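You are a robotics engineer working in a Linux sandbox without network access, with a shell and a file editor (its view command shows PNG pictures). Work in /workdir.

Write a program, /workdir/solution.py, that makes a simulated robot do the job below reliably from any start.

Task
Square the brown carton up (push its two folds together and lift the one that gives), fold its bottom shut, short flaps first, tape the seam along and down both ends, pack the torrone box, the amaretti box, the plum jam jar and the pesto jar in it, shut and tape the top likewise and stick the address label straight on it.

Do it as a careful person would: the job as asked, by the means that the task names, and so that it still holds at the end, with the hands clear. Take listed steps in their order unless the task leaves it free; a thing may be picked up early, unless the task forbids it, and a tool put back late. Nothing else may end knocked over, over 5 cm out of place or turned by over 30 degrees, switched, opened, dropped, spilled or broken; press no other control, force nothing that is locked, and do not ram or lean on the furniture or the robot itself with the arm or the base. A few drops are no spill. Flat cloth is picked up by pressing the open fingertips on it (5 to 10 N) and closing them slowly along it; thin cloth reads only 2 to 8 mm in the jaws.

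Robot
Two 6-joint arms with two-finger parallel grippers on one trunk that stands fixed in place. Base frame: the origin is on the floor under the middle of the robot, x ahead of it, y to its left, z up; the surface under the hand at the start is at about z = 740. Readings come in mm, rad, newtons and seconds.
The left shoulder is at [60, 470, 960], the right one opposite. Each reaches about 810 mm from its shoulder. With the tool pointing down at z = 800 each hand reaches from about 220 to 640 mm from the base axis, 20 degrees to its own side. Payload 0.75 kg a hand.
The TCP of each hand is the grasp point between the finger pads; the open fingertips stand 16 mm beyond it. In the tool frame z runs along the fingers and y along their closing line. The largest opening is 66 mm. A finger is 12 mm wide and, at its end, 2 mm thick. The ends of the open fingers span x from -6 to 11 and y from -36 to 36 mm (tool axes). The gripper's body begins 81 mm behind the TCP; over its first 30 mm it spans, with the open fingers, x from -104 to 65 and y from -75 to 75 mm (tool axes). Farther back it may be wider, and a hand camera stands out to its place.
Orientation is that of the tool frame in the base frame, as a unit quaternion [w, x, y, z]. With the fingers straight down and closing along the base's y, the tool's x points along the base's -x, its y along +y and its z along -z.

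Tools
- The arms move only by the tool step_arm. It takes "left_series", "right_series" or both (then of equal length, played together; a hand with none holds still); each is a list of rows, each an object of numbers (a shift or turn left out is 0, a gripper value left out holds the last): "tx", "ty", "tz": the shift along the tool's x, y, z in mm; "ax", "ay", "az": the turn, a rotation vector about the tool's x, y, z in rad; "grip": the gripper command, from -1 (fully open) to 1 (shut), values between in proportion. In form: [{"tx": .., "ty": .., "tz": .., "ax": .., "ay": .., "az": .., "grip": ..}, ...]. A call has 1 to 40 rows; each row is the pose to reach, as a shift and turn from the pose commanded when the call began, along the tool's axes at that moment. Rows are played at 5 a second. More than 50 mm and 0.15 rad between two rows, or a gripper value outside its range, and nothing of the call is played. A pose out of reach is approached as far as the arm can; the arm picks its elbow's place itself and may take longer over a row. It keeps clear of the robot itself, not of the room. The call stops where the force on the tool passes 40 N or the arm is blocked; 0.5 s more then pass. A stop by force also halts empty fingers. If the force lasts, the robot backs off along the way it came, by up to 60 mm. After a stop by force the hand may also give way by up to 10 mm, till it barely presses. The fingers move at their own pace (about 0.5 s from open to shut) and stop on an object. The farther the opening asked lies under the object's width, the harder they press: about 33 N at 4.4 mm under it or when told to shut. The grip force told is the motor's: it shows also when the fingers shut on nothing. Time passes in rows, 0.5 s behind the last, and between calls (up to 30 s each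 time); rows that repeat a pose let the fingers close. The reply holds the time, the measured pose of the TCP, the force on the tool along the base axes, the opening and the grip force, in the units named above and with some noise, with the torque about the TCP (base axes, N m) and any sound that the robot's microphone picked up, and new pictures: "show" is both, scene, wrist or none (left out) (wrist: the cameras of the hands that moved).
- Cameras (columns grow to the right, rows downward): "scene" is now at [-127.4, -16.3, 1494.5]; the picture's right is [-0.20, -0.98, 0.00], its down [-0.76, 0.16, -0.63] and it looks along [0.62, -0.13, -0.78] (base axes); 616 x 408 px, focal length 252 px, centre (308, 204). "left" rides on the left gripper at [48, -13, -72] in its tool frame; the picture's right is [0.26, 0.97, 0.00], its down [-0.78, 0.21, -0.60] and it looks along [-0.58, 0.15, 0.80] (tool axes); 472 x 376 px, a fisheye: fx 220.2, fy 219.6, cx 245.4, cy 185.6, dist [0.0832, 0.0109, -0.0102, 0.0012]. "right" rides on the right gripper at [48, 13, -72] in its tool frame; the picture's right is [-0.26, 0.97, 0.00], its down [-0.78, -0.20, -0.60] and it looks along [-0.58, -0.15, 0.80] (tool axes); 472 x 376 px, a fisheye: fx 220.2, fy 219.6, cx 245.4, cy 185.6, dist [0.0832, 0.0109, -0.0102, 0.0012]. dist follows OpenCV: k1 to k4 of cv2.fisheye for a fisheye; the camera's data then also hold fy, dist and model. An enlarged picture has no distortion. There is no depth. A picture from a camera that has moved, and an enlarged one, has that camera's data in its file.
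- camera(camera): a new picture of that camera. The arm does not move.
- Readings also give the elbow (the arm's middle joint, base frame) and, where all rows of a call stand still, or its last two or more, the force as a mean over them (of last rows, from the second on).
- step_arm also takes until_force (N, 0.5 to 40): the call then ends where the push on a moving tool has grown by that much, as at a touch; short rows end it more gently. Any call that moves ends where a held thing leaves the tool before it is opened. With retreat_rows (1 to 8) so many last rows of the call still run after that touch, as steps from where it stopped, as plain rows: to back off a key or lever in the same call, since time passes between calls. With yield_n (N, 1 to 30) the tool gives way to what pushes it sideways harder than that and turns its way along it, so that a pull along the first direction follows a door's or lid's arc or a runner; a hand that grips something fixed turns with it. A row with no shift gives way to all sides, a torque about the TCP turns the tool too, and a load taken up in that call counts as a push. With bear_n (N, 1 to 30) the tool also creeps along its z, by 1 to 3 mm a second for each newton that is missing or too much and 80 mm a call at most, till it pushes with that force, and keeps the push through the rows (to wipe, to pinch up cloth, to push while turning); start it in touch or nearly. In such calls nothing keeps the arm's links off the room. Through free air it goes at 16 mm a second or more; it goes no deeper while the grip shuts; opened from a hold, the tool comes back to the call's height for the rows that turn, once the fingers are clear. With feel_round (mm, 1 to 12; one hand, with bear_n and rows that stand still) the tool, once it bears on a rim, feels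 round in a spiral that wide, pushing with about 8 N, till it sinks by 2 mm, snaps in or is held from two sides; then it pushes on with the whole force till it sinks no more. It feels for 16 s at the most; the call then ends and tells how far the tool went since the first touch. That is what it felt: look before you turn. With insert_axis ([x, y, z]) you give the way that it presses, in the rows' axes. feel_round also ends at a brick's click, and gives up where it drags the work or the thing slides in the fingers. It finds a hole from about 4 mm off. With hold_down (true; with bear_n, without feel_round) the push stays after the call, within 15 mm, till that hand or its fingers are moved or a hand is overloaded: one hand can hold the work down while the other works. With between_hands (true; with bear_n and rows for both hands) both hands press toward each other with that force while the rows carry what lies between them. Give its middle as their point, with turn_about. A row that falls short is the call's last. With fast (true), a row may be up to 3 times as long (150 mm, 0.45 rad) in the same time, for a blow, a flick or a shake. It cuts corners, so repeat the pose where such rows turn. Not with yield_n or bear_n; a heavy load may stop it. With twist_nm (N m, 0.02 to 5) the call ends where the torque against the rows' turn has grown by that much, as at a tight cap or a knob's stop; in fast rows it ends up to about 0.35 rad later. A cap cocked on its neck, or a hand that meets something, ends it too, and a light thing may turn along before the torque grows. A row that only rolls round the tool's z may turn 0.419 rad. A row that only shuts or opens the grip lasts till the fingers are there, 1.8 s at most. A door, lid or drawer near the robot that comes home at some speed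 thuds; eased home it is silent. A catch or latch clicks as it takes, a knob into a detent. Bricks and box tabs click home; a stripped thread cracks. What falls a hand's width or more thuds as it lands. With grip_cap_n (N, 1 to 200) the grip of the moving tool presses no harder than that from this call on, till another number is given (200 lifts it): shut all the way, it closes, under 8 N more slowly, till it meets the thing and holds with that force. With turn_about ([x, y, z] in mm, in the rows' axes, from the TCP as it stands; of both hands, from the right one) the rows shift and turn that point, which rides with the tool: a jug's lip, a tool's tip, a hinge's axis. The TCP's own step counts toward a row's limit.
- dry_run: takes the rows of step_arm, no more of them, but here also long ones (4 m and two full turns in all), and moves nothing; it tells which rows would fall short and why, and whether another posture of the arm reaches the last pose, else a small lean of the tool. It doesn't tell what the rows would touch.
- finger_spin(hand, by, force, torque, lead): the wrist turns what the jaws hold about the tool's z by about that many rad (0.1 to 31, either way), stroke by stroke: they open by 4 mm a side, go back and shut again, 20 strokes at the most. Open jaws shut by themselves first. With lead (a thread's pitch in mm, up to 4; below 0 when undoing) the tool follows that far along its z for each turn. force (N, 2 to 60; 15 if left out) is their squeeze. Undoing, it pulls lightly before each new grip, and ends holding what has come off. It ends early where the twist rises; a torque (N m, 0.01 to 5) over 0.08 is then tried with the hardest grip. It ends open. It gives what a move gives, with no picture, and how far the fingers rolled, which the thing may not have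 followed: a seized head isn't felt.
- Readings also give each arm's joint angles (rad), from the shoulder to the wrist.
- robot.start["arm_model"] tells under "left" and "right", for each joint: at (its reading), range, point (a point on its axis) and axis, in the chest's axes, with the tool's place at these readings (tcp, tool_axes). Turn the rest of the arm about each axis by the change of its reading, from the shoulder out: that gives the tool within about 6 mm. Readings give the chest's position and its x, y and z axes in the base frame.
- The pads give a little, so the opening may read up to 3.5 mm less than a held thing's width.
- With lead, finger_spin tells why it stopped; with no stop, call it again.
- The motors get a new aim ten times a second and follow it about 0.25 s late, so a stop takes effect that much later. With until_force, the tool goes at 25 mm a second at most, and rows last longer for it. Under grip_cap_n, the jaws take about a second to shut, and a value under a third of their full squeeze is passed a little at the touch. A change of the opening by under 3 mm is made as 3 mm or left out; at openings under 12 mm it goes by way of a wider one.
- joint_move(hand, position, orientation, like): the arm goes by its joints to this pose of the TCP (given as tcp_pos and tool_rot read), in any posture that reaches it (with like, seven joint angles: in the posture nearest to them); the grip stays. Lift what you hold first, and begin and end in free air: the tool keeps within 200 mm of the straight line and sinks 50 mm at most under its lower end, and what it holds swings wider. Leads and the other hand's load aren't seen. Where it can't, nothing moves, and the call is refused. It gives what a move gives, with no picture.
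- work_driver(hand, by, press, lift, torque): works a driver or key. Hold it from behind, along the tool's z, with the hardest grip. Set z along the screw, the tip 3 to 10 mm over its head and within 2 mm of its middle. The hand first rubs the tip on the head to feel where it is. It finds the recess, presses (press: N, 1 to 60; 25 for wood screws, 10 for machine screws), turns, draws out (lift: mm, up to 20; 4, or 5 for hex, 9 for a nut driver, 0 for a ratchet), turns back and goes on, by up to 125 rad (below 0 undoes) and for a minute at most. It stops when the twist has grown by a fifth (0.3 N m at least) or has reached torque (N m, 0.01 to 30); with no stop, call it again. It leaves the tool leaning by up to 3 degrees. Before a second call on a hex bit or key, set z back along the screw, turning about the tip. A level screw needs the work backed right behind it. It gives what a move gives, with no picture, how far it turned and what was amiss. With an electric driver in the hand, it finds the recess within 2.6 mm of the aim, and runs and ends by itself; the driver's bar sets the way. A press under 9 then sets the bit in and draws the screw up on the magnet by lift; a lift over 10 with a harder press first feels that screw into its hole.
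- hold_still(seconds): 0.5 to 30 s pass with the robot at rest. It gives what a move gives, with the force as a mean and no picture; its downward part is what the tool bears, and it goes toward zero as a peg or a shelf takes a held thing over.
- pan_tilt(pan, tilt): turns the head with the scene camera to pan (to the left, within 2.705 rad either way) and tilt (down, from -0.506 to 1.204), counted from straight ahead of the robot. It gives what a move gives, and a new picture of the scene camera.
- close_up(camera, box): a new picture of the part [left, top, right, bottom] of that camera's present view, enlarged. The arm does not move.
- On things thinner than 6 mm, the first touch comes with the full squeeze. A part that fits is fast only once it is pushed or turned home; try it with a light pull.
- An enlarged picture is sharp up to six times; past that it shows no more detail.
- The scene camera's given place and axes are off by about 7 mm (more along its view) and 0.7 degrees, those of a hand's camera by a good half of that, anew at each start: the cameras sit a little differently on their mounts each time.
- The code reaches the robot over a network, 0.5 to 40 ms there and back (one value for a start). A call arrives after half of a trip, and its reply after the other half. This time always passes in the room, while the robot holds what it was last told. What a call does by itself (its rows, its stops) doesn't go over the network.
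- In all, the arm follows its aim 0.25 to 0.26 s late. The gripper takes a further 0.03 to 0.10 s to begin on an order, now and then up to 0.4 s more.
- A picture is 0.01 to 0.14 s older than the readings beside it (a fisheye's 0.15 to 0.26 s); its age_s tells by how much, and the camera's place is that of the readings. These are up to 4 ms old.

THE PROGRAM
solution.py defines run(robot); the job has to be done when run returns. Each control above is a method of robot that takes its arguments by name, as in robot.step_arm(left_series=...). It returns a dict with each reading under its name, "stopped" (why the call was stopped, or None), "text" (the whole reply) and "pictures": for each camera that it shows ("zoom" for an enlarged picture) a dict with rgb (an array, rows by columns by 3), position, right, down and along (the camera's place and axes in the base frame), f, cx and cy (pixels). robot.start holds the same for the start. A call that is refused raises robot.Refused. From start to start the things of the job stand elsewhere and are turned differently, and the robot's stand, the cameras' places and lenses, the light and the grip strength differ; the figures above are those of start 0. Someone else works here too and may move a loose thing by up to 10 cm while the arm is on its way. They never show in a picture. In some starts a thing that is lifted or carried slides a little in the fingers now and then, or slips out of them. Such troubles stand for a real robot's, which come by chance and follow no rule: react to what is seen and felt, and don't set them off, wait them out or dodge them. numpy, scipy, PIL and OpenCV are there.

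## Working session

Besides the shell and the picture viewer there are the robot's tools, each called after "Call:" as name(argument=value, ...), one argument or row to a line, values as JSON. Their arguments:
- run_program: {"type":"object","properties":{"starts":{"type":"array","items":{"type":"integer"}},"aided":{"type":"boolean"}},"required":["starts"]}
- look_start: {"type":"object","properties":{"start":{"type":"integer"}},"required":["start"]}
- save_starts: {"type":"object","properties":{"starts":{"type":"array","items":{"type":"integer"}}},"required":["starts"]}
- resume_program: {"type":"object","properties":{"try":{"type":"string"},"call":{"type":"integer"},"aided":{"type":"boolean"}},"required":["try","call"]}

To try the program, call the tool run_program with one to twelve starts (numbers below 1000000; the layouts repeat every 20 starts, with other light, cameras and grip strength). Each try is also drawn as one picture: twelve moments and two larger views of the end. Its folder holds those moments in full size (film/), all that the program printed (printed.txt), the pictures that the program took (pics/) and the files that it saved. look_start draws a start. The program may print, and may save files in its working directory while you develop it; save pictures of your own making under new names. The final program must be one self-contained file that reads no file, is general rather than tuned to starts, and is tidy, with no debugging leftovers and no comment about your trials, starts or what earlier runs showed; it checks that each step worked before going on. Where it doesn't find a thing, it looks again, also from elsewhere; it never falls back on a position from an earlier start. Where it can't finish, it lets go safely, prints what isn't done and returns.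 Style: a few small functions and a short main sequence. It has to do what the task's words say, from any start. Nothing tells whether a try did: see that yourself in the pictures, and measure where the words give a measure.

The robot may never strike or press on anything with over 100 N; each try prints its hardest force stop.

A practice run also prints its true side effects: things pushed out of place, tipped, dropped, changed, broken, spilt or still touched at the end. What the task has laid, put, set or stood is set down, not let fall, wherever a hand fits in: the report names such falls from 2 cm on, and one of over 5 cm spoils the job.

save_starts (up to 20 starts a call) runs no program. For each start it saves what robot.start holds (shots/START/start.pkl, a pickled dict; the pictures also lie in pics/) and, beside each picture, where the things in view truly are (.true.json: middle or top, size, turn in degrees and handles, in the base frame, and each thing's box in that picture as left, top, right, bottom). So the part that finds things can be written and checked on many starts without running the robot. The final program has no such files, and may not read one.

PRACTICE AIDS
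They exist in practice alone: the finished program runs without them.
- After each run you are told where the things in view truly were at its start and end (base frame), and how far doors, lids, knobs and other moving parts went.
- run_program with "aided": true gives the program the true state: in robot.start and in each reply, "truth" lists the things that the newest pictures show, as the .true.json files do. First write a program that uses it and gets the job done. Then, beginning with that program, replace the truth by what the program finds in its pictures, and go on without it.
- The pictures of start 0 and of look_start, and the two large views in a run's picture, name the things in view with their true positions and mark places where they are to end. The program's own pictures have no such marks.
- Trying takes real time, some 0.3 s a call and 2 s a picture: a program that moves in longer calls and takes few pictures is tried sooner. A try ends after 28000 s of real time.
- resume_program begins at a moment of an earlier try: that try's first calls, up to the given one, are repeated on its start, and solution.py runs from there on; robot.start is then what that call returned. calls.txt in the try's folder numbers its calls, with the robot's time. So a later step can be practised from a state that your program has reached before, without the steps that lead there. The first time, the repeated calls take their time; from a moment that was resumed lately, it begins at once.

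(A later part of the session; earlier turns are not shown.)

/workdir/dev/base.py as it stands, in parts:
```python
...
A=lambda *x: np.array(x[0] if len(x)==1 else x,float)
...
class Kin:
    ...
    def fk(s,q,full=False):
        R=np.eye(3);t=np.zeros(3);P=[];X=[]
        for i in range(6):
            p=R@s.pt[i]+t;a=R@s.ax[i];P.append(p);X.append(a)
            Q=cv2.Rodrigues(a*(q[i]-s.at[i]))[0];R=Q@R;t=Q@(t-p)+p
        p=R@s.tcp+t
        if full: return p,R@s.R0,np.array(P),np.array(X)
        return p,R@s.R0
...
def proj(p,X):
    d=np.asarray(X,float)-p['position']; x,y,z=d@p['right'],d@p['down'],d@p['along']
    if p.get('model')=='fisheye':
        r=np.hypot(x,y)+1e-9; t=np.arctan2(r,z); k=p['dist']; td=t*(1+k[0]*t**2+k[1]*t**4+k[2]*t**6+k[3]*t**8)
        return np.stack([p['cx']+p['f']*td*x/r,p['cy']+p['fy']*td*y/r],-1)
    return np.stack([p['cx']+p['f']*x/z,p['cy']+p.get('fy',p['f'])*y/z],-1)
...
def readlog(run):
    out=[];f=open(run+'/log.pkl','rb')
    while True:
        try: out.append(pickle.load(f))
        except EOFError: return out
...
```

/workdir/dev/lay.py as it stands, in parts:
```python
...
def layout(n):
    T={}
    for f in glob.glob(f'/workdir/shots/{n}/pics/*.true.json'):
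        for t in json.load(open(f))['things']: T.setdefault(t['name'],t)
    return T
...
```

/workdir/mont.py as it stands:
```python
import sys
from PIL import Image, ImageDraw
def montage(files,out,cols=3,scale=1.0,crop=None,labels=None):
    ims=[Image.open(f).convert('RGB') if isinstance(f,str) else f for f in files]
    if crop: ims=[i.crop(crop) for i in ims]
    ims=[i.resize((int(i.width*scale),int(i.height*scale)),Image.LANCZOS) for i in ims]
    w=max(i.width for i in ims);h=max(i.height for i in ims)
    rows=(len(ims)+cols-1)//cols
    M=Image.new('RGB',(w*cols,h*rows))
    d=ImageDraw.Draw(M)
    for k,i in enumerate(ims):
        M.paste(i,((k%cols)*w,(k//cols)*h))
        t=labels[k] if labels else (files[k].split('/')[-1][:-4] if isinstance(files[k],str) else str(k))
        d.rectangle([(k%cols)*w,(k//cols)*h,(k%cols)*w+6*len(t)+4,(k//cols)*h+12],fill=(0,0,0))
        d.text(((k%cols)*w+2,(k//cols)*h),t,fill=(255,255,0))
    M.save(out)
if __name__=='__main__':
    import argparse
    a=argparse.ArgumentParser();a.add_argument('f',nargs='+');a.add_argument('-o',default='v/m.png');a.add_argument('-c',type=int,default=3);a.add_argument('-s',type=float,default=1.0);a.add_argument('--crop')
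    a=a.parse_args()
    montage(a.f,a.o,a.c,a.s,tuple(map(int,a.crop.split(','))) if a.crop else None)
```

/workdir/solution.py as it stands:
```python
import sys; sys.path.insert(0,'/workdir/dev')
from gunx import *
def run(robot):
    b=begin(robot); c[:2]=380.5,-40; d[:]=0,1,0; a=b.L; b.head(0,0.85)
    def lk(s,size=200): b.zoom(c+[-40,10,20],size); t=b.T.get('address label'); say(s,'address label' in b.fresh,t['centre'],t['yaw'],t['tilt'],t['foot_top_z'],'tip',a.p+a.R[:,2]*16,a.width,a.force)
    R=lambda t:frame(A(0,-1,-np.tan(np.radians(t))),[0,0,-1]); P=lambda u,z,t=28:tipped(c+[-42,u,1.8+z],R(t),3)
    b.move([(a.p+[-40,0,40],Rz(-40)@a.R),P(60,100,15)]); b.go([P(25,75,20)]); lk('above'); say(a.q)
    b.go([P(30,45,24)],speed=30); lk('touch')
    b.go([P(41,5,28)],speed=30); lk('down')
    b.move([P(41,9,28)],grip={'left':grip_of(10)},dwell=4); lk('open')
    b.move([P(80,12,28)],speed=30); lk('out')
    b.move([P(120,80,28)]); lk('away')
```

View /workdir/start0/pics/000_scene.png

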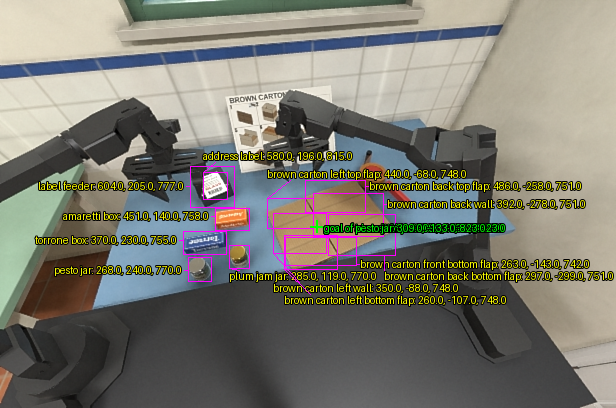

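```bash
cd /workdir && for r in 007_start14 027_start14 030_start14 032_start14 033_start14 035_start14 036_start14 043_start14 044_start14 045_start14; do echo "=== $r"; cat runs/$r/solution.py | tail -n +2; done
```

```text
=== 007_start14
from motion import *
from calib import *
def run(robot):
    b=Bot(Log(robot)); b.truth(robot.start); c=b.T['C']; flat=A(*c['centre'][:2],c['yaw']); mid=A(*flat[:2],745)+Rz(flat[2])@A(80,0,0); shots=[]
    b.jump('left',(280,480,1080),DOWN); b.jump('right',(280,-560,1080),DOWN)
    b.head(np.arctan2(mid[1],mid[0]+150),0.9); full=b.view['scene']
    for d in (-100,100): shots.append(('scene',full,b.zoom(mid+Rz(flat[2])@A(d,0,0),330)))
    for h,park in (('right',-560),('left',480)):
        a=b.arm[h]
        for q in look_poses(a.kin,h,mid,12):
            p,R=a.kin.fk(q)
            try: b.read(b.robot.joint_move(hand=h,position=list(p),orientation=R2q(R),like=list(np.insert(q,2,0))))
            except robot.Refused as e: say(e); continue
            b.read(b.robot.hold_still(seconds=0.5))
            shots.append((h,a.q.copy(),b.cam(h)))
        b.jump(h,(280,park,1080),DOWN,like=(0,0,1.7,0,1.5,0))
    pickle.dump((robot.start['arm_model'],shots,flat),open('shots.pkl','wb'))
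=== 027_start14
from motion import *
def run(robot):
    b=Bot(Log(robot))
    def shift(h,p,yaw,w,to,toyaw,cap,up=15):
        R=Rz(yaw)@DOWN; R2=Rz(toyaw)@DOWN; p=A(p); to=A(*to,p[2]); Z=A(0,0,1)
        b.jump(h,p+110*Z,R); b.hand(h,66); b.go(**{h:[(p+50*Z,R)]}); b.go(**{h:[(p,R)]},speed=70)
        b.hand(h,0,rows=1,grip_cap_n=cap); say('grip',b.arm[h].width,b.last[h+'_finger_force'])
        b.move(**{h:[(p+up*Z,R),(to+up*Z,R2),(to,R2)]},speed=120); b.hand(h,66,grip_cap_n=200); b.move(**{h:[(to+110*Z,R2)]})
    shift('left',(370,320,795),0,54,(370,420),0,15)
    shift('left',(271,140,795),0,54,(260,400),0,15)
    shift('left',(360,195,766),91,45,(280,310),91,10)
    shift('left',(443,190,770),91,55,(470,330),91,10)
    shift('right',(368,-422,782),10,22,(368,-560),10,200,2)
    b.jump('left',(330,250,950),DOWN); b.jump('right',(330,-450,950),DOWN); b.head(-0.15,0.9); b.read(robot.hold_still(seconds=.5))
=== 030_start14
from motion import *
def run(robot):
    b=Bot(Log(robot))
    look=lambda t:(b.zoom((360,-60,820),420),b.state(t))
    RD=frame([0,0,-1],[-1,0,0]); RE=frame([0,0,-1],[1,0,0])
    b.jump('left',(395,50,850),DOWN); b.jump('right',(395,-250,850),DOWN); b.head(-0.15,0.9)
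    b.go([tipped((395,50,756),DOWN)],[tipped((395,-250,758),DOWN)])
    b.move([tipped((395,50,744),DOWN)],[tipped((395,-250,746),DOWN)],speed=20,press=('left','right')); look('pressed'); say(b.L.p,b.R.p)
    b.move([tipped((345,10,744),DOWN)],[tipped((345,-290,746),DOWN)],speed=40,press=('left','right')); look('dragged'); say(b.L.p,b.R.p)
    b.move([(b.L.p+[0,40,120],DOWN)],[(b.R.p+[0,-40,120],DOWN)]); look('off')
    c=A(b.T['C']['centre']); x,y=c[:2]
    RL=Rx(-15)@RD; RR=Rx(20)@DOWN
    b.jump('left',(x,y+150,880),RL); b.jump('right',(x,y-280,880),RR)
    b.hand('left',56)
    b.go([tipped((x,y+121,765),RL,8)],[tipped((x,y-283,765),RR,3,-33)])
    b.move([tipped((x,y+121,743.5),RL,8)],[tipped((x,y-283,745),RR,3,-33)],speed=20,press=('left',)); look('down')
    for k in (-265,-250,-235):
        b.move(right=[tipped((x,y+k,745),RR,3,-33)],speed=20,press=('left','right')); look(k); say('     tips',b.L.p+b.L.R@A(8,0,16),b.R.p+b.R.R@A(3,-33,16))
    for z in (755,770,790):
        b.move(right=[tipped((x,y+k,z),RR,3,-33)],speed=20,press=('left','right')); look(z); say('     tips',b.L.p+b.L.R@A(8,0,16),b.R.p+b.R.R@A(3,-33,16))
=== 032_start14
from motion import *
def run(robot):
    b=Bot(Log(robot)); b.head(-0.15,0.9)
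    look=lambda t:(b.zoom((360,-60,820),420),b.state(t),say('     tips',b.L.p+b.L.R@A(8,0,16),b.R.p+b.R.R@A(-2,0,16)))
    RD=frame([0,0,-1],[-1,0,0]); x,y=361,-54
    RL=Rx(-30)@RD; RR=Rx(35)@RD; both=('left','right')
    b.jump('left',(x,y+150,880),RL); b.jump('right',(x,y-300,880),RR)
    b.hand('left',56); b.hand('right',56)
    b.go([tipped((x,y+120,765),RL,8)],[tipped((x,y-283,765),RR,-2)])
    b.go(right=[tipped((x,y-283,749.5),RR,-2)],speed=20,tol=.7)
    b.move([tipped((x,y+120,745),RL,8)],speed=20,press=both); look('down')
    b.move([tipped((x,y+110,745),RL,8)],[tipped((x,y-265,749.5),RR,-2)],speed=20,press=both); look('push')
    for k,z in ((-260,760),(-255,775),(-245,795),(-235,815)):
        b.move(right=[tipped((x,y+k,z),RR,-2)],speed=20,press=both); look((k,z))
=== 033_start14
from motion import *
def run(robot):
    b=Bot(Log(robot)); b.head(-0.15,0.9)
    look=lambda t:(b.zoom((360,-60,820),420),b.state(t),say('     tips',b.L.p+b.L.R@A(8,0,16),b.R.p+b.R.R@A(-2,0,16)))
    RD=frame([0,0,-1],[-1,0,0]); x,y=361,-54
    RL=Rx(-30)@RD; RR=Rx(35)@RD; both=('left','right')
    b.L.goal=tipped((x,y+110,745),RL,8); b.R.goal=tipped((x,y-235,815),RR,-2)
    for a in (b.L,b.R): a.qc,a.dirn=a.plan([a.goal])[0]
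    def arc(t,r=156): t=np.radians(t); return tipped((x,y-115+4-r*np.cos(t),743.5+r*np.sin(t)),RR,-2)
    b.move([tipped((x,y+117,746),RL,8)],[arc(t) for t in (35,45,55,65,75)],speed=50,press=both); look(75)
    for wait in (0.5,20):
        b.move(right=[arc(t) for t in (80,90)],speed=50,press=both); b.read(robot.hold_still(seconds=wait)); look(90)
        b.move(right=[arc(t) for t in (75,60,45,30,20)],speed=60,press=both); look('back')
        b.move(right=[arc(t) for t in (30,45,60,75)],speed=60,press=both)
    b.move(right=[arc(t) for t in (80,90)],speed=50,press=both); look(90)
=== 035_start14
from motion import *
def run(robot):
    b=Bot(Log(robot)); b.head(-0.15,0.9)
    look=lambda t:(b.zoom((360,-20,820),420),b.state(t),say('     tips',b.L.p+b.L.R@A(8,0,16),b.R.p+b.R.R@A(-2,0,16)))
    RD=frame([0,0,-1],[-1,0,0]); x,y=361,-54
    RL=Rx(-30)@RD; RR=Rx(35)@RD; both=('left','right')
    def arc(t,r=156): t=np.radians(t); return tipped((x,y-115+4-r*np.cos(t),743.5+r*np.sin(t)),RR,-2)
    b.L.goal=tipped((x,y+117,746),RL,8); b.R.goal=arc(90)
    for a in (b.L,b.R): a.qc,a.dirn=a.plan([a.goal])[0]
    b.move(right=[arc(90,152)],speed=20,press=both)
    b.move([tipped((x,y+135,760),RL,8),tipped((x,y+330,950),RL,8)]); look('no stop')
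    b.move(right=[arc(t,152) for t in (100,110,120)],speed=50,press=both); look(120)
    b.move(right=[arc(t,154) for t in (130,140)],speed=50,press=both); look(140)
    b.move(right=[arc(t,160) for t in (130,120,110)]+[arc(100,190)],speed=50); look('free')
=== 036_start14
from motion import *
def run(robot):
    b=Bot(Log(robot)); b.head(-0.1,0.85)
    look=lambda t:(b.zoom((360,-40,860),520),b.state(t),say('     tips',b.L.p+b.L.R@A(3,0,16),b.R.p+b.R.R@A(3,0,16)))
    both=('left','right'); c=A(359,-47,850)
    RL=frame([0,-1,0],[0,0,1]); RR=frame([0,1,0],[0,0,-1]); say(RL[:,0],RR[:,0])
    def grip(c,d,a=0): return [tipped(c+[0,d,0],Ry(a)@RL,3)],[tipped(c-[0,d,0],Ry(a)@RR,3)]
    def path(*g): return [x[0][0] for x in g],[x[1][0] for x in g]
    b.move(right=[(b.R.p+[0,-150,30],b.R.R)])
    l,r=grip(c+[0,0,80],170); L,R=path(grip(c,150),grip(c+[0,0,80],108,90)); b.jump('left',*l[0],then=L); b.jump('right',*r[0],then=R); b.hand('left',66); b.hand('right',66)
    b.go(*grip(c,150)); look('ready'); say(b.L.q,b.R.q)
    b.move(*grip(c,108),speed=40,press=both); look('squeezed')
    e=A(385,-47,740+137+3)
    b.move(*path(grip(c+[0,0,80],108),grip(c+[10,0,90],108,45),grip(e+[0,0,40],108,90)),speed=80,press=both); look('turned'); say(b.L.q,b.R.q)
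    b.move(*grip(e-[0,0,5],108,90),speed=30,press=both); look('down')
    b.move(*grip(e-[0,0,3],170,90),speed=60); look('free')
=== 043_start14
from motion import *
def run(robot):
    b=Bot(Log(robot)); b.head(-0.1,0.85)
    look=lambda t:(b.zoom((360,-40,900),450),b.state(t),say('     tips',b.L.p+b.L.R@A(3,-34,16),b.R.p+b.R.R@A(3,34,16)))
    both=('left','right'); c=A(369,-48,928)
    def on(s,a,r=46,off=0):
        R=Rx(-s*np.interp(a,(0,90,135,160),(32,25,22,12)))@DOWN
        a=np.radians(a); n=A(0,s*np.cos(a),np.sin(a)); f=A(0,-s*np.sin(a),np.cos(a))
        return tipped(c+[0,s*116.7,0]+f*r+n*(2.75+off),R,3,-s*34)
    b.move([(b.L.p+[0,30,60],b.L.R)],[(b.R.p+[0,-30,60],b.R.R)])
    for h,s in zip(both,(1,-1)): b.jump(h,*on(s,0,off=60),then=[on(s,a) for a in (0,60,160)])
    b.go([on(1,0,off=12)],[on(-1,0,off=12)]); say(b.L.q,b.R.q)
    def sweep(As,**k): b.move([on(1,a,**k) for a in As],[on(-1,a,**k) for a in As],speed=60,press=both)
    sweep((0,15,30,45,60,75,90)); look(90); sweep((105,120,135,150)); look(150); sweep((160,),off=-5); look(165); b.read(robot.hold_still(seconds=12))
    sweep((150,135,120,105,90,75,60)); sweep((45,),off=70); look('back')
=== 044_start14
from motion import *
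def run(robot):
    b=Bot(Log(robot)); b.head(-0.1,0.85)
    look=lambda t:(b.zoom((360,-40,900),450),b.state(t),say('     tips',b.L.p+b.L.R@A(3,0,16),b.R.p+b.R.R@A(3,0,16)))
    both=('left','right'); c=A(366.5,-49,931.6)
    U={1:Ry(-19)@Rx(-35)@DOWN,-1:Ry(4)@Rx(35)@DOWN}
    def lo(s,a,r=62,off=0):
        a=np.radians(a); n=A(-s*np.cos(a),0,np.sin(a)); f=A(s*np.sin(a),0,np.cos(a))
        return tipped(c+[-s*81.7,0,0]+f*r+n*(1.75+off+2+4*abs(n@U[s][:,0])),U[s],3)
    for h,s in zip(both,(1,-1)): b.hand(h,0); b.jump(h,lo(s,0,off=20)[0]+[0,s*120,70],U[s],then=[lo(s,a) for a in (0,45,90)])
    b.go([(lo(1,0,off=20)[0]+[0,0,40],U[1]),lo(1,0,off=15)],[(lo(-1,0,off=20)[0]+[0,0,40],U[-1]),lo(-1,0,off=15)]); say(b.L.q,b.R.q)
    def sweep(As,**k): b.move([lo(1,a,**k) for a in As],[lo(-1,a,**k) for a in As],speed=50,press=both)
    sweep((0,15,30)); look(30)
    sweep((45,60)); look(60)
    sweep((75,90,100)); look(100); b.read(robot.hold_still(seconds=10))
    sweep((90,75,60,45,30)); b.move([(b.L.p+[0,150,50],b.L.R)],[(b.R.p+[0,-150,50],b.R.R)]); look('free')
    c=A(b.T['C right wall']['centre'])/2+A(b.T['C left wall']['centre'])/2+[0,0,55.6]; say(c)
    RH=Rx(-50)@frame([0,0,-1],[-1,0,0]); H=lambda z:tipped(c+[0,80,z],RH,-2)
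    b.hand('left',66); b.jump('left',*H(100),then=[H(0)]); b.go([H(70)]); b.move([H(-8)],speed=50,press=both); look('hold'); say(b.L.q)
=== 045_start14
from motion import *
def run(robot):
    b=Bot(Log(robot)); b.head(-0.4,0.85); a=b.R; both=('left','right')
    c=A(376,-51,931.6); RH=Rx(-50)@frame([0,0,-1],[-1,0,0]); H=lambda z:tipped(c+[0,80,z],RH,-2)
    b.L.goal=H(-8); b.L.qc,b.L.dirn=b.L.plan([b.L.goal])[0]
    b.move([H(-13)],press=both)
    g=b.T.get('red tape gun',{'yaw':11,'centre':[417,-532,769]}); Q=Rz(g['yaw']); o=A(g['centre'][:2]+[769])+Q@A(142,-51,0); say(g)
    p,R=gun_tool(o,Q,0); R=Rz(-7)@R
    b.hand('right',45); b.jump('right',p+[0,0,200],R,then=[(p,R),(p+[0,0,200],Rz(90)@R),(p+[0,0,200],Rz(170)@R)]); say(a.q)
    b.go(right=[(p+[0,0,40],R)]); b.go(right=[(p,R)],speed=60)
    b.hand('right',0,rows=5)
    b.move(right=[(p+Q@A(182*(1-np.cos(t)),0,182*np.sin(t)),R) for t in np.radians([10,20,30,40,50])],speed=60)
    b.move(right=[(a.p+[-20,0,110],R)],speed=60); b.head(-0.4,0.85)
    if 'FAKE' in os.environ: o,Q=a.p+Q@Ry(32)@A(182,-33.5,0),Q@Ry(32)
    else: o,Q=gun_truth(b.T['red tape gun'],a.R[:,1])
    og,Qg=a.R.T@(o-a.p),a.R.T@Q; a.load=(0.3,og+Qg@A(-120,45,0)); a.sync(); say(og,Qg.round(3).tolist())
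    tool=lambda o,Q:(A(o)-Q@Qg.T@og,Q@Qg.T); d=A(.052,.9986,0)
    G=lambda u,z,l:tool(c+d*u+[0,0,1.8+z],upright(d,l))
    b.move(right=[(a.p+[0,0,20],Rz(80)@R),(a.p+[0,40,40],Rz(170)@R),G(-260,0,-10)]); say(a.q)
    b.go(right=[G(-160,-55,-10)]); say(a.q)
    b.zoom(c+[0,-100,50],500); b.state('ready'); b.cam('right')
    if 'FAKE' not in os.environ: say(gun_truth(b.T['red tape gun'],a.R[:,1]),a.p+a.R@og)
```

View /workdir/v/a.png

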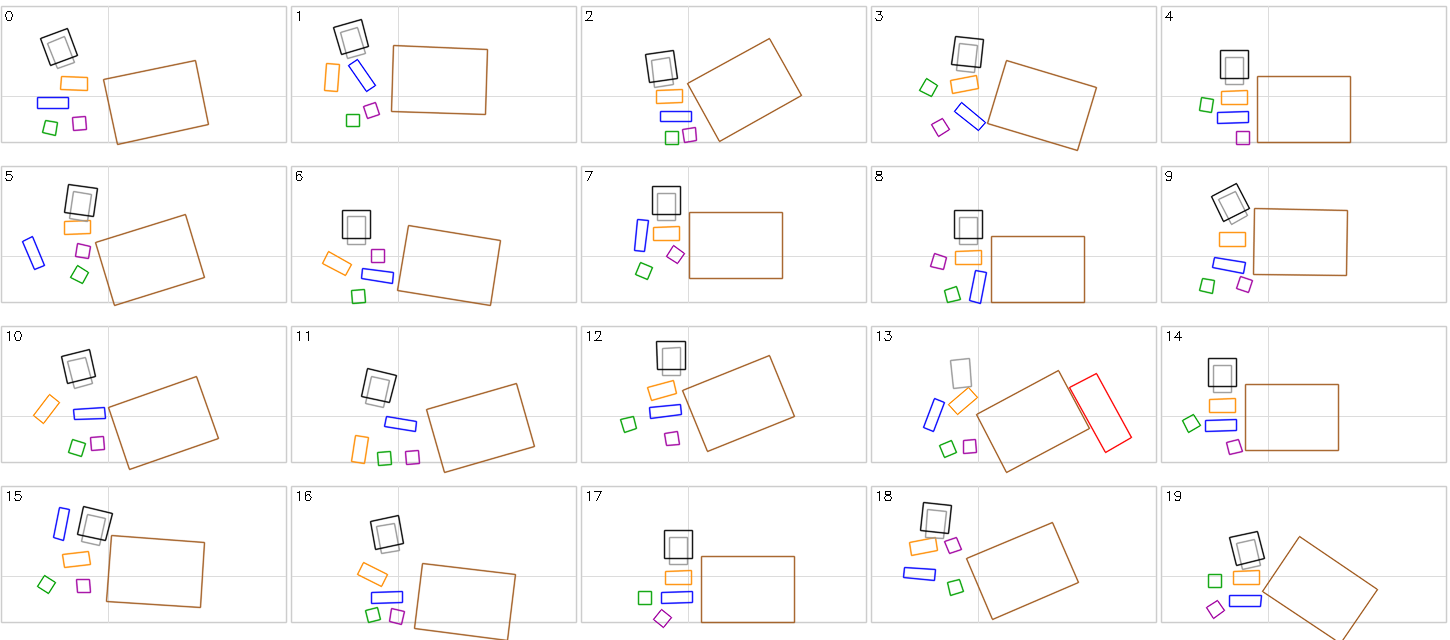

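```bash
cd /workdir && for r in 046_start14 047_start14 049_start14 052_start14 053_start14 054_start14; do echo "=== $r"; cat runs/$r/solution.py | tail -n +2; cut -c1-220 runs/$r/say.txt; done; ls pics | head; ls v | head -50
```

```text
=== 046_start14
from gunx import *
def run(robot):
    b=begin(robot); setgoal(b.L,H(-13))
    m=lambda w,**k:b.move(right=w,press=both,**{'speed':30,**k})
    m([G(-120,-55,-10)],dwell=5); look(b,'touch')
    m([G(-120,-5,-10)]); look(b,'up')
    m([G(-120,2,-10),G(-112,4,-10),G(-100,4,-5)]); look(b,'corner')
    m([G(-30,4,10)]); look(b,'top')
touch t280 C [295 -43 876] -93.0 90 kBf=90 kw=92 fBf=90 lBf=94 ltf=0 lw=88 rBf=95 rw=88 FL [ 0. -0. 17.] FR [-3. -9. -7.]
     roller u,z,x: true [-131.7  -56.5    8.1] read [-126.2  -53.1    8. ] lean -6.7 roll -0.2 []
up t283 C [295 -43 876] -93.0 90 kBf=90 kw=92 fBf=90 ftf=0 lBf=94 ltf=0 lw=88 rBf=95 FL [ 0.  1. 18.] FR [ 1. -3. -9.]
     roller u,z,x: true [-129.7   -7.4    8. ] read [-126.2   -4.9    6.8] lean -6.7 roll -0.8 []
corner t285 C [295 -43 876] -93.0 90 kBf=90 kw=92 fBf=90 ftf=0 lBf=94 ltf=0 lw=88 rBf=95 FL [ 0.  0. 16.] FR [ -3. -10.  -4.]
     roller u,z,x: true [-126.3    5.    10.2] read [-110.8   10.2   13. ] lean 1.8 roll -0.2 []
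top t290 C [294 -43 876] -93.0 90 kBf=90 kw=92 fBf=90 ftf=1 lBf=94 ltf=0 lw=88 rBf=95 FL [ 0. -1. 17.] FR [ -3. -10.  -4.]
     roller u,z,x: true [-22.1  11.5   2.9] read [-26.4  15.7   7.8] lean 8.7 roll 0.0 []
=== 047_start14
from gunx import *
def run(robot):
    b=begin(robot); setgoal(b.L,H(-13)); setgoal(b.R,G(-30,4,10))
    m=lambda w,**k:b.move(right=w,press=('right',),**{'speed':30,**k})
    b.move([H(30,100),H(100,250)]); b.aim('left',(560,150,1020),c+[0,-30,20]); say(b.L.p,b.L.q)
    def lk(t): look(b,t); b.cam('left'); b.zoom(c+[0,-30,20],230,'left'); say(b.last['text'][-300:].replace('\n',' | ') if 0 else '')
    lk('free')
    m([G(-20,35,10)]); lk('lift')
    m([G(30,40,10)]); lk('ahead')
    m([G(30,4,10)]); lk('down')
=== 049_start14
from gunx import *
def run(robot):
    b=begin(robot); setgoal(b.L,H(-13)); setgoal(b.R,G(-30,4,10))
    m=lambda w,**k:b.move(right=w,press=('right',),**{'speed':30,**k})
    b.move([H(30,100),(c+[100,200,90],Rz(-25)@Rx(-30)@RH)]); say(b.L.p,b.L.q)
    def lk(t): look(b,t); b.cam('left'); b.zoom(c+[0,-30,20],230,'left'); say(b.last['text'][-300:].replace('\n',' | ') if 0 else '')
    lk('free')
    m([G(-20,35,10)]); lk('lift')
    m([G(30,40,10)]); lk('ahead')
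    m([G(30,4,10)]); lk('down')
[ 475.7  150.9 1004.1] [0.3 0.7 1.3 1.3 1.6 1.2]
free t293 C [294 -43 876] -93.0 90 kBf=90 kw=92 fBf=90 lBf=94 ltf=0 lw=88 rBf=95 FL [-8.  2.  1.] FR [-2. -7. -4.]
     roller u,z,x: true [-21.1  11.5   2.9] read [-25.6  15.7   7.8] lean 8.7 roll 0.0 []

lift t295 C [294 -43 876] -93.0 90 kBf=90 kw=92 fBf=90 lBf=94 ltf=0 lw=88 rBf=95 FL [-9.  2.  1.] FR [ -4. -11. -11.]
     roller u,z,x: true [-10.7  33.9  -2.1] read [-13.7  38.6   2.8] lean 10.1 roll 0.8 []

ahead t298 C [294 -43 876] -93.0 90 kBf=90 kw=92 fBf=90 lBf=94 ltf=0 lw=88 rBf=95 FL [-8.  2. -1.] FR [-2. -4. -4.]
     roller u,z,x: true [42.4 39.2 -0.5] read [35.8 43.4  3.5] lean 9.3 roll 0.3 []

down t299 C [294 -43 876] -93.0 90 kBf=90 kw=92 fBf=90 lBf=94 ltf=0 lw=88 rBf=95 FL [-8.  1.  1.] FR [ 5. 14.  6.]
     roller u,z,x: true [41.4 11.2 -1.3] read [38.1 15.8  4.3] lean 9.3 roll 0.2 []

=== 052_start14
from gunx import *
def run(robot):
    b=begin(robot); setgoal(b.L,H(-15))
    m=lambda w,**k:b.move(right=w,press=both,**{'speed':30,**k})
    def lk(t): b.truth(robot.camera(camera='scene')); look2(b,t)
    def view(): b.go(right=[G(-200,-30,-70),G(-250,-60,-60,-60)],speed=120); b.cam('right'); b.zoom(c+[0,-118,-30],200,'right')
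    b.go(right=[G(-200,40,-35)])
    b.jump('right',*G(-200,40,-50),like=[1,-.1,2.3,1.3,-.5,-.1]); say(b.R.q)
    b.go(right=[G(-150,-45,-72)]); m([G(-112,-45,-72)],dwell=3); lk('flat'); m([G(-112,-20,-72)],dwell=3); lk('moved'); view()
    b.go(right=[G(-170,40,-50),G(-80,35,-32)]); m([G(-80,2,-32)],dwell=3); lk('top'); m([G(-116,2,-32),G(-120,-3,-45),G(-114,-15,-62)],speed=20); lk('corner'); m([G(-112,-50,-72)],speed=20); lk('down'); view()
in hand [154.2  31.4 124.8] 37.02066108367347
[-0.3 -0.7  2.5  1.2  0.8 -0.5]
flat C [300.0, -37.0, 876.0] roller true [-119.4  -47.3    7.8] read [-120.3  -46.     9.4] lean -71.3 read -71.5 F [-1.4 -6.3 -1.4] 21.8
moved C [300.0, -36.0, 878.0] roller true [-117.5  -25.4    4.6] read [-117.6  -23.5    4.6] lean -71.3 read -71.6 F [ -0.7  -3.2 -11.9] 21.8
=== 053_start14
from gunx import *
def run(robot):
    b=begin(robot); setgoal(b.L,H(-15)); b.move([H(-20)],press=both); c[:2]=382.5,-40; d[:]=0,1,0
    m=lambda w,**k:b.move(right=w,press=both,**{'speed':30,**k})
    def lk(t): b.truth(robot.camera(camera='scene')); look2(b,t)
    def view(): b.go(right=[G(-200,-30,-50),G(-270,-110,-10,-40)],speed=120); b.cam('right'); b.zoom(c+[0,-118,-30],200,'right')
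    view()
    b.go(right=[G(-170,40,-30),G(-80,35,-32)]); m([G(-80,2,-32)],dwell=3); lk('top'); m([G(-116,2,-32),G(-121,-3,-40),G(-116,-15,-45)],speed=20); lk('corner'); m([G(-115,-50,-50)],speed=20); lk('down'); b.zoom(c+[0,-118,0],250); view()
in hand [156.   31.5 124.1] 36.58637807832129
top C [300.0, -37.0, 876.0] roller true [-73.6  12.4   2.1] read [-75.2  10.    1.5] lean -34.5 read -33.4 F [-0.5 -0.9  2.9] 21.8
corner C [300.0, -37.0, 876.0] roller true [-99.8  11.4  -0.7] read [-110.3   -6.6    1.2] lean -53.2 read -46.6 F [0.8 1.6 2.8] 23.0
down C [302.0, -37.0, 876.0] roller true [-96.5  17.7  -0.8] read [-109.7  -21.7   15. ] lean -66.4 read -53.8 F [-1.  -2.5  8.1] 25.0
=== 054_start14
from gunx import *
def run(robot):
    b=begin(robot); setgoal(b.L,H(-20)); c[:2]=380.5,-40; d[:]=0,1,0; a=b.L
    b.move([H(40,100),H(120,250)]); b.head(0.15,0.85)
    t=b.T['address label']; e=Rz(t['yaw']+90)@A(1,0,0); p=A(t['centre'])-e*(57-16)
    def lk(s,at,size=220): b.zoom(at,size); t=b.T['address label']; say(s,'address label' in b.fresh,t['centre'],t['yaw'],t['tilt'],t['foot_top_z'],'tip',a.p+a.R[:,2]*16,a.width,a.force)
    lk('start',p)
    R=frame(e-[0,0,.22],[0,0,-1]); P=lambda s,z=0:tipped(p+e*s+[0,0,z],R,3)
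    b.hand('left',24); b.jump('left',*P(-60,130),then=[P(-50),P(0)]); say(a.q)
    b.go([P(-50)]); b.cam('left'); b.zoom(p+e*30,150,'left'); b.go([P(0)],speed=50); b.hand('left',0,rows=6); lk('shut',p)
    b.move([P(0,25)],speed=40); lk('lift',p); b.cam('left'); b.zoom(a.p+e*50,150,'left')
    b.move([P(-100,200)]); b.read(robot.hold_still(seconds=2)); lk('up',a.p+e*50); b.cam('left'); b.zoom(a.p+e*50,150,'left')
in hand [160.7  30.5 121. ] 35.6284297706163
start True [563.0, 197.0, 815.0] -101.0 0 [815.0, 815.0] tip [ 378.6  208.6 1039.9] 65.9 [ 2.1 -0.6 -1.3]
[ 0.8  0.2  2.3  0.8 -0.9  1.1]
shut True [563.0, 197.0, 815.0] -101.0 0 [815.0, 816.0] tip [523.1 206.8 814. ] 3.4 [-8.   2.8  3.6]
lift True [565.0, 196.0, 830.0] -101.0 17 [815.0, 844.0] tip [525.3 205.9 841.6] 0.2 [ 3.1 -3.4 -6.8]
up True [462.0, 220.0, 993.0] -100.0 29 [969.0, 1016.0] tip [ 426.2  229.1 1013.5] 0.2 [ 3.5 -3.8 -3.1]
a.png
b.png
lay.png
m.pngcut: runs/047_start14/say.txt: No such file or directory
```

```bash
cd /workdir && ls pics; ls runs/0*/pics | head -0; python3 - <<'E'
import glob
for r in ['002_start0','003_start0','004_start4']:
    print(r, [f.split('/')[-1] for f in sorted(glob.glob(f'runs/{r}/pics/*.png'))][:30])
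E
cat runs/055_start14/printed.txt | tail -5; head -5 runs/055_start14/calls.txt; python3 - <<'E'
import pickle
s=pickle.load(open('/workdir/shots/0/start.pkl','rb'))
print(s.keys()); print(s['text']); print({k:v for k,v in s['pictures']['left'].items() if k!='rgb'}); print(s['arm_model']['left'])
E
```

```text
002_start0 ['000_left.png', '000_right.png', '000_scene.png', '003_scene.png', '004_zoom.png', '005_zoom.png', '006_zoom.png', '007_zoom.png', '008_zoom.png', '009_right.png']
003_start0 ['000_left.png', '000_right.png', '000_scene.png', '003_scene.png', '004_zoom.png', '005_zoom.png', '006_zoom.png', '007_zoom.png', '008_zoom.png', '009_zoom.png', '010_zoom.png', '012_right.png', '013_zoom.png', '015_right.png', '016_zoom.png']
004_start4 ['000_left.png', '000_right.png', '000_scene.png', '002_scene.png', '004_zoom.png', '006_zoom.png', '009_zoom.png', '011_zoom.png']
1 1.5 s joint_move
2 2.2 s step_arm
3 3.1 s step_arm
4 4.5 s step_arm
5 6.0 s step_arm
dict_keys(['stopped', 'text', 'time', 'left_tcp_pos', 'left_tool_rot', 'left_wrist_force', 'left_wrist_torque', 'left_gripper_width', 'left_finger_force', 'left_joint angles', 'left_elbow', 'right_tcp_pos', 'right_tool_rot', 'right_wrist_force', 'right_wrist_torque', 'right_gripper_width', 'right_finger_force', 'right_joint angles', 'right_elbow', 'chest position', 'chest axes', 'head pan, tilt', 'pictures', 'arm_model'])
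time: 0.0
left_tcp_pos: [303.1, 183.3, 1068.1]
left_tool_rot: [-0.006, 0.002, 1.0, 0.008]
left_wrist_force: [-0.3, -0.1, 0.4]
left_wrist_torque: [0.02, 0.0, -0.01]
left_gripper_width: 66.0
left_finger_force: 0.1
left_joint angles: [0.867, 0.07, 0.0, 1.459, 0.0, 1.634, 0.864]
left_elbow: [112.0, 408.9, 1254.9]
right_tcp_pos: [338.9, -96.8, 1036.5]
right_tool_rot: [-0.007, -0.002, 1.0, -0.008]
right_wrist_force: [-0.7, 0.3, -0.2]
right_wrist_torque: [-0.01, 0.0, -0.02]
right_gripper_width: 66.0
right_finger_force: 0.0
right_joint angles: [0.929, 0.396, 0.0, 1.098, 0.002, 1.669, 0.923]
right_elbow: [162.1, -332.9, 1213.9]
chest position: [0.2, 0.1, 960.1]
chest axes: [[1.0, 0.0, 0.0], [0.0, 1.0, 0.0], [0.0, 0.0, 1.0]]
head pan, tilt: [-0.202, 0.89]
{'position': array([ 255. ,  169.6, 1140.6]), 'right': array([-0.2527,  0.9674,  0.0183]), 'down': array([0.7835, 0.1935, 0.5906]), 'along': array([ 0.5677,  0.1636, -0.8068]), 'f': 220.2, 'cx': 245.4, 'cy': 185.6, 'fy': 219.6, 'dist': array([ 0.0832,  0.0109, -0.0102,  0.0012]), 'model': 'fisheye', 'age_s': 0.24}
{'at': [0.86795, 0.06912, 0.0, 1.45927, 0.0, 1.63415, 0.86359], 'range': [[-3.05433, 3.05433], [-1.81514, 1.22173], [0.0, 0.0], [0.03491, 3.10669], [-3.05433, 3.05433], [-1.8326, 2.19911], [-3.05433, 3.05433]], 'point': [[60.0, 470.0, -48.1], [60.0, 470.0, 0.0], [60.0, 470.0, 0.0], [111.8, 408.8, 295.2], [241.0, 256.4, 303.6], [305.6, 180.2, 307.9], [304.2, 181.8, 203.1]], 'axis': [[0.0, 0.0, -1.0], [0.763, 0.6464, 0.0], [0.0, 0.0, 0.0], [0.763, 0.6464, 0.0], [-0.6459, 0.7623, -0.0423], [0.763, 0.6465, 0.0001], [0.0135, -0.016, 0.9998]], 'slides': [False, False, False, False, False, False, False], 'tcp': [303.0, 183.4, 108.2], 'tool_axes': [[-0.9999, 0.0034, 0.0127], [0.0036, 0.9999, 0.016], [-0.0127, 0.016, -0.9998]]}
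```

```bash
cd /workdir && python3 mont.py runs/002_start0/pics/003_scene.png runs/002_start0/pics/00[4-8]_zoom.png -c 2 -s 1 -o v/a.png
```

```text
(no output)
```

View /workdir/v/a.png

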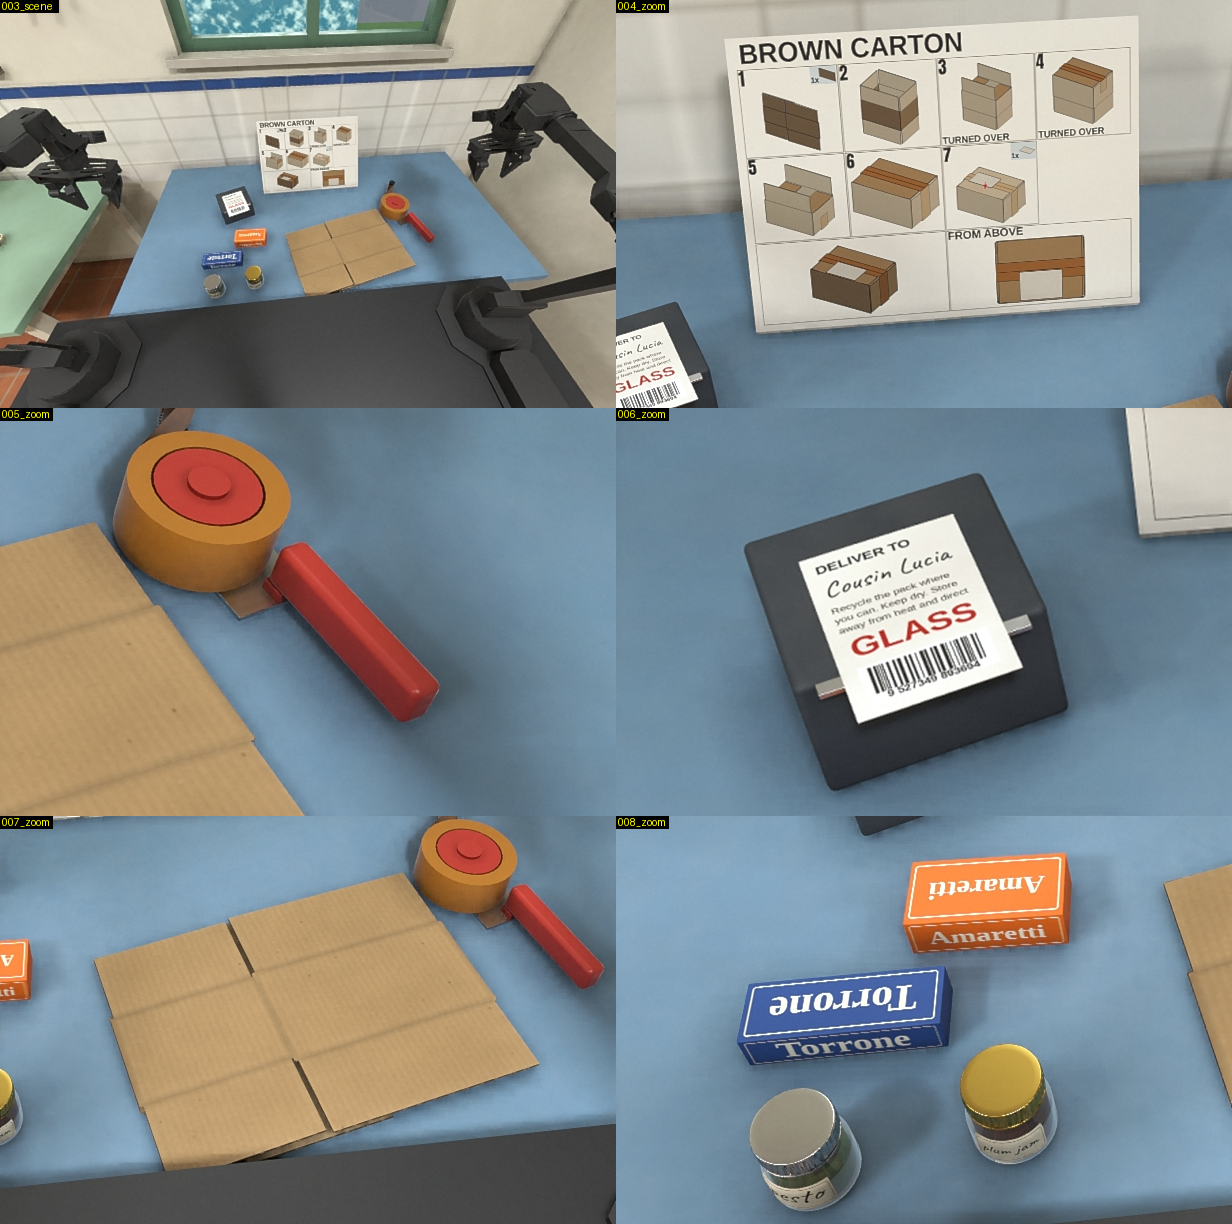

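```bash
cd /workdir && cat > /tmp/c.py <<'E'
import sys; sys.path[:0]=['/workdir/dev']
from lay import *
np.set_printoptions(precision=2)
ims=[]
for n in range(20):
    s=pickle.load(open(f'/workdir/shots/{n}/start.pkl','rb')); T=layout(n); row=[]
    for cam in ('scene','left','right'):
        p=s['pictures'][cam]; c=p['rgb'].astype(float)+4
        g=np.stack(np.meshgrid(np.arange(220,700,10),np.arange(-600,400,10)),-1).reshape(-1,2); uv=proj(p,np.c_[g,np.full(len(g),740)]).astype(int)
        ok=(uv>=0).all(1)&(uv[:,0]<c.shape[1])&(uv[:,1]<c.shape[0]); v=c[uv[ok,1],uv[ok,0]]; w=np.log(v[:,0]/v[:,2]); 
        t=np.median(v[(w<-.2)&(v[:,2]>70)],0); k=v[(w>.2)&(v[:,0]>70)]; k=np.median(k,0) if len(k)>50 else t*np.nan
        row.append(f"{t.astype(int)} {np.log(t[0]/t[2]):.2f} {np.log(t[1]**2/t[0]/t[2])/2:.2f} | {np.log(k[0]/k[2]):.2f} {np.log(k[1]**2/k[0]/k[2])/2:.2f}")
    print(n,'  ##  '.join(row)); ims.append(s['pictures']['scene']['rgb'][70:330,130:530])
M=np.vstack([np.hstack(ims[i:i+4]) for i in range(0,20,4)]); cv2.imwrite('/workdir/v/a.png',M[:,:,::-1])
L=readlog('/workdir/runs/007_start14'); m=L[0][2]['arm_model']; K={h:Kin(m[h]) for h in('left','right')}
e=A([A(l[2][h+'_tcp_pos'])-K[h].fk(A(l[2][h+'_joint angles'])[[0,1,3,4,5,6]])[0] for l in L if l[2] and 'left_tcp_pos' in l[2] for h in K]); print(e.mean(0),e.std(0),np.abs(e).max(0))
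E
python3 /tmp/c.py 2>/dev/null; head -30 runs/007_start14/calls.txt | tr '\n' ';'
```

```text
0 [113 141 161] -0.35 0.04 | 0.55 0.08  ##  [134 159 180] -0.30 0.02 | 0.57 0.06  ##  [102 117 127] -0.22 0.03 | 0.67 0.06
1 [143 171 195] -0.31 0.02 | 0.57 0.04  ##  [130 156 179] -0.32 0.02 | 0.55 0.07  ##  [147 175 197] -0.29 0.03 | 0.54 0.05
2 [136 160 170] -0.22 0.05 | 0.66 0.08  ##  [135 160 169] -0.23 0.06 | 0.69 0.11  ##  [116 139 152] -0.27 0.05 | 0.60 0.09
3 [132 178 211] -0.47 0.06 | 0.34 0.10  ##  [134 165 192] -0.36 0.03 | 0.49 0.07  ##  [138 161 181] -0.27 0.02 | 0.59 0.05
4 [108 132 153] -0.35 0.03 | 0.50 0.06  ##  [103 130 150] -0.38 0.04 | 0.53 0.06  ##  [115 142 164] -0.35 0.03 | 0.50 0.05
5 [108 133 144] -0.29 0.06 | 0.60 0.10  ##  [138 165 178] -0.25 0.05 | 0.62 0.09  ##  [120 146 158] -0.28 0.06 | 0.58 0.10
6 [143 173 195] -0.31 0.04 | 0.50 0.06  ##  [151 180 208] -0.32 0.02 | 0.51 0.06  ##  [145 173 200] -0.32 0.02 | 0.47 0.04
7 [106 137 159] -0.41 0.05 | 0.59 0.04  ##  [140 167 187] -0.29 0.03 | 0.61 0.06  ##  [125 159 180] -0.36 0.06 | 0.51 0.09
8 [150 170 187] -0.22 0.01 | 0.62 0.04  ##  [157 180 200] -0.24 0.02 | 0.56 0.05  ##  [147 176 197] -0.29 0.03 | 0.51 0.06
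9 [105 129 140] -0.29 0.06 | 0.65 0.07  ##  [128 155 166] -0.26 0.06 | 0.62 0.10  ##  [152 179 192] -0.23 0.05 | 0.64 0.07
10 [133 155 170] -0.25 0.03 | 0.62 0.06  ##  [187 227 250] -0.29 0.05 | 0.40 0.15  ##  [158 187 200] -0.24 0.05 | 0.61 0.10
11 [103 135 161] -0.45 0.05 | 0.47 0.08  ##  [109 137 160] -0.38 0.04 | 0.51 0.06  ##  [122 152 180] -0.39 0.03 | 0.52 0.05
12 [148 179 205] -0.33 0.03 | 0.53 0.04  ##  [138 163 182] -0.28 0.03 | 0.56 0.06  ##  [144 176 202] -0.34 0.03 | 0.52 0.05
13 [122 152 171] -0.34 0.05 | 0.55 0.08  ##  [138 169 196] -0.35 0.03 | 0.50 0.07  ##  [122 152 171] -0.34 0.05 | 0.52 0.08
14 [116 139 148] -0.24 0.06 | 0.65 0.08  ##  [131 163 182] -0.33 0.05 | 0.53 0.09  ##  [121 147 161] -0.29 0.05 | 0.58 0.08
15 [138 167 180] -0.27 0.06 | 0.55 0.07  ##  [128 156 172] -0.30 0.05 | 0.51 0.08  ##  [145 171 186] -0.25 0.04 | 0.54 0.07
16 [140 167 185] -0.28 0.04 | 0.57 0.07  ##  [144 168 182] -0.23 0.04 | 0.61 0.07  ##  [156 180 196] -0.23 0.03 | 0.59 0.07
17 [ 99 129 153] -0.44 0.05 | 0.45 0.07  ##  [140 166 183] -0.27 0.04 | 0.58 0.07  ##  [141 170 190] -0.30 0.04 | 0.55 0.07
18 [142 175 204] -0.36 0.03 | 0.48 0.04  ##  [162 197 234] -0.37 0.01 | 0.49 0.05  ##  [171 214 241] -0.34 0.05 | 0.46 0.07
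19 [119 145 166] -0.33 0.03 | 0.55 0.05  ##  [169 208 243] -0.36 0.03 | 0.37 0.10  ##  [103 124 141] -0.31 0.03 | 0.55 0.05
[-0.05 -0.06 -0.05] [0.23 0.22 0.32] [0.64 0.75 1.01]
1 1.5 s joint_move;2 4.0 s joint_move;3 5.2 s pan_tilt;4 5.3 s close_up;5 5.3 s close_up;6 7.6 s joint_move;7 8.6 s hold_still;8 8.6 s camera;9 10.3 s joint_move;10 11.4 s hold_still;11 11.4 s camera;12 13.1 s joint_move;13 14.1 s hold_still;14 14.1 s camera;15 15.7 s joint_move;16 16.7 s hold_still;17 16.7 s camera;18 19.3 s joint_move;19 20.3 s hold_still;20 20.4 s camera;21 22.1 s joint_move;22 23.1 s hold_still;23 23.1 s camera;24 24.5 s joint_move;25 25.5 s hold_still;26 25.6 s camera;27 27.2 s joint_move;28 28.2 s hold_still;29 28.2 s camera;30 31.1 s joint_move;
```

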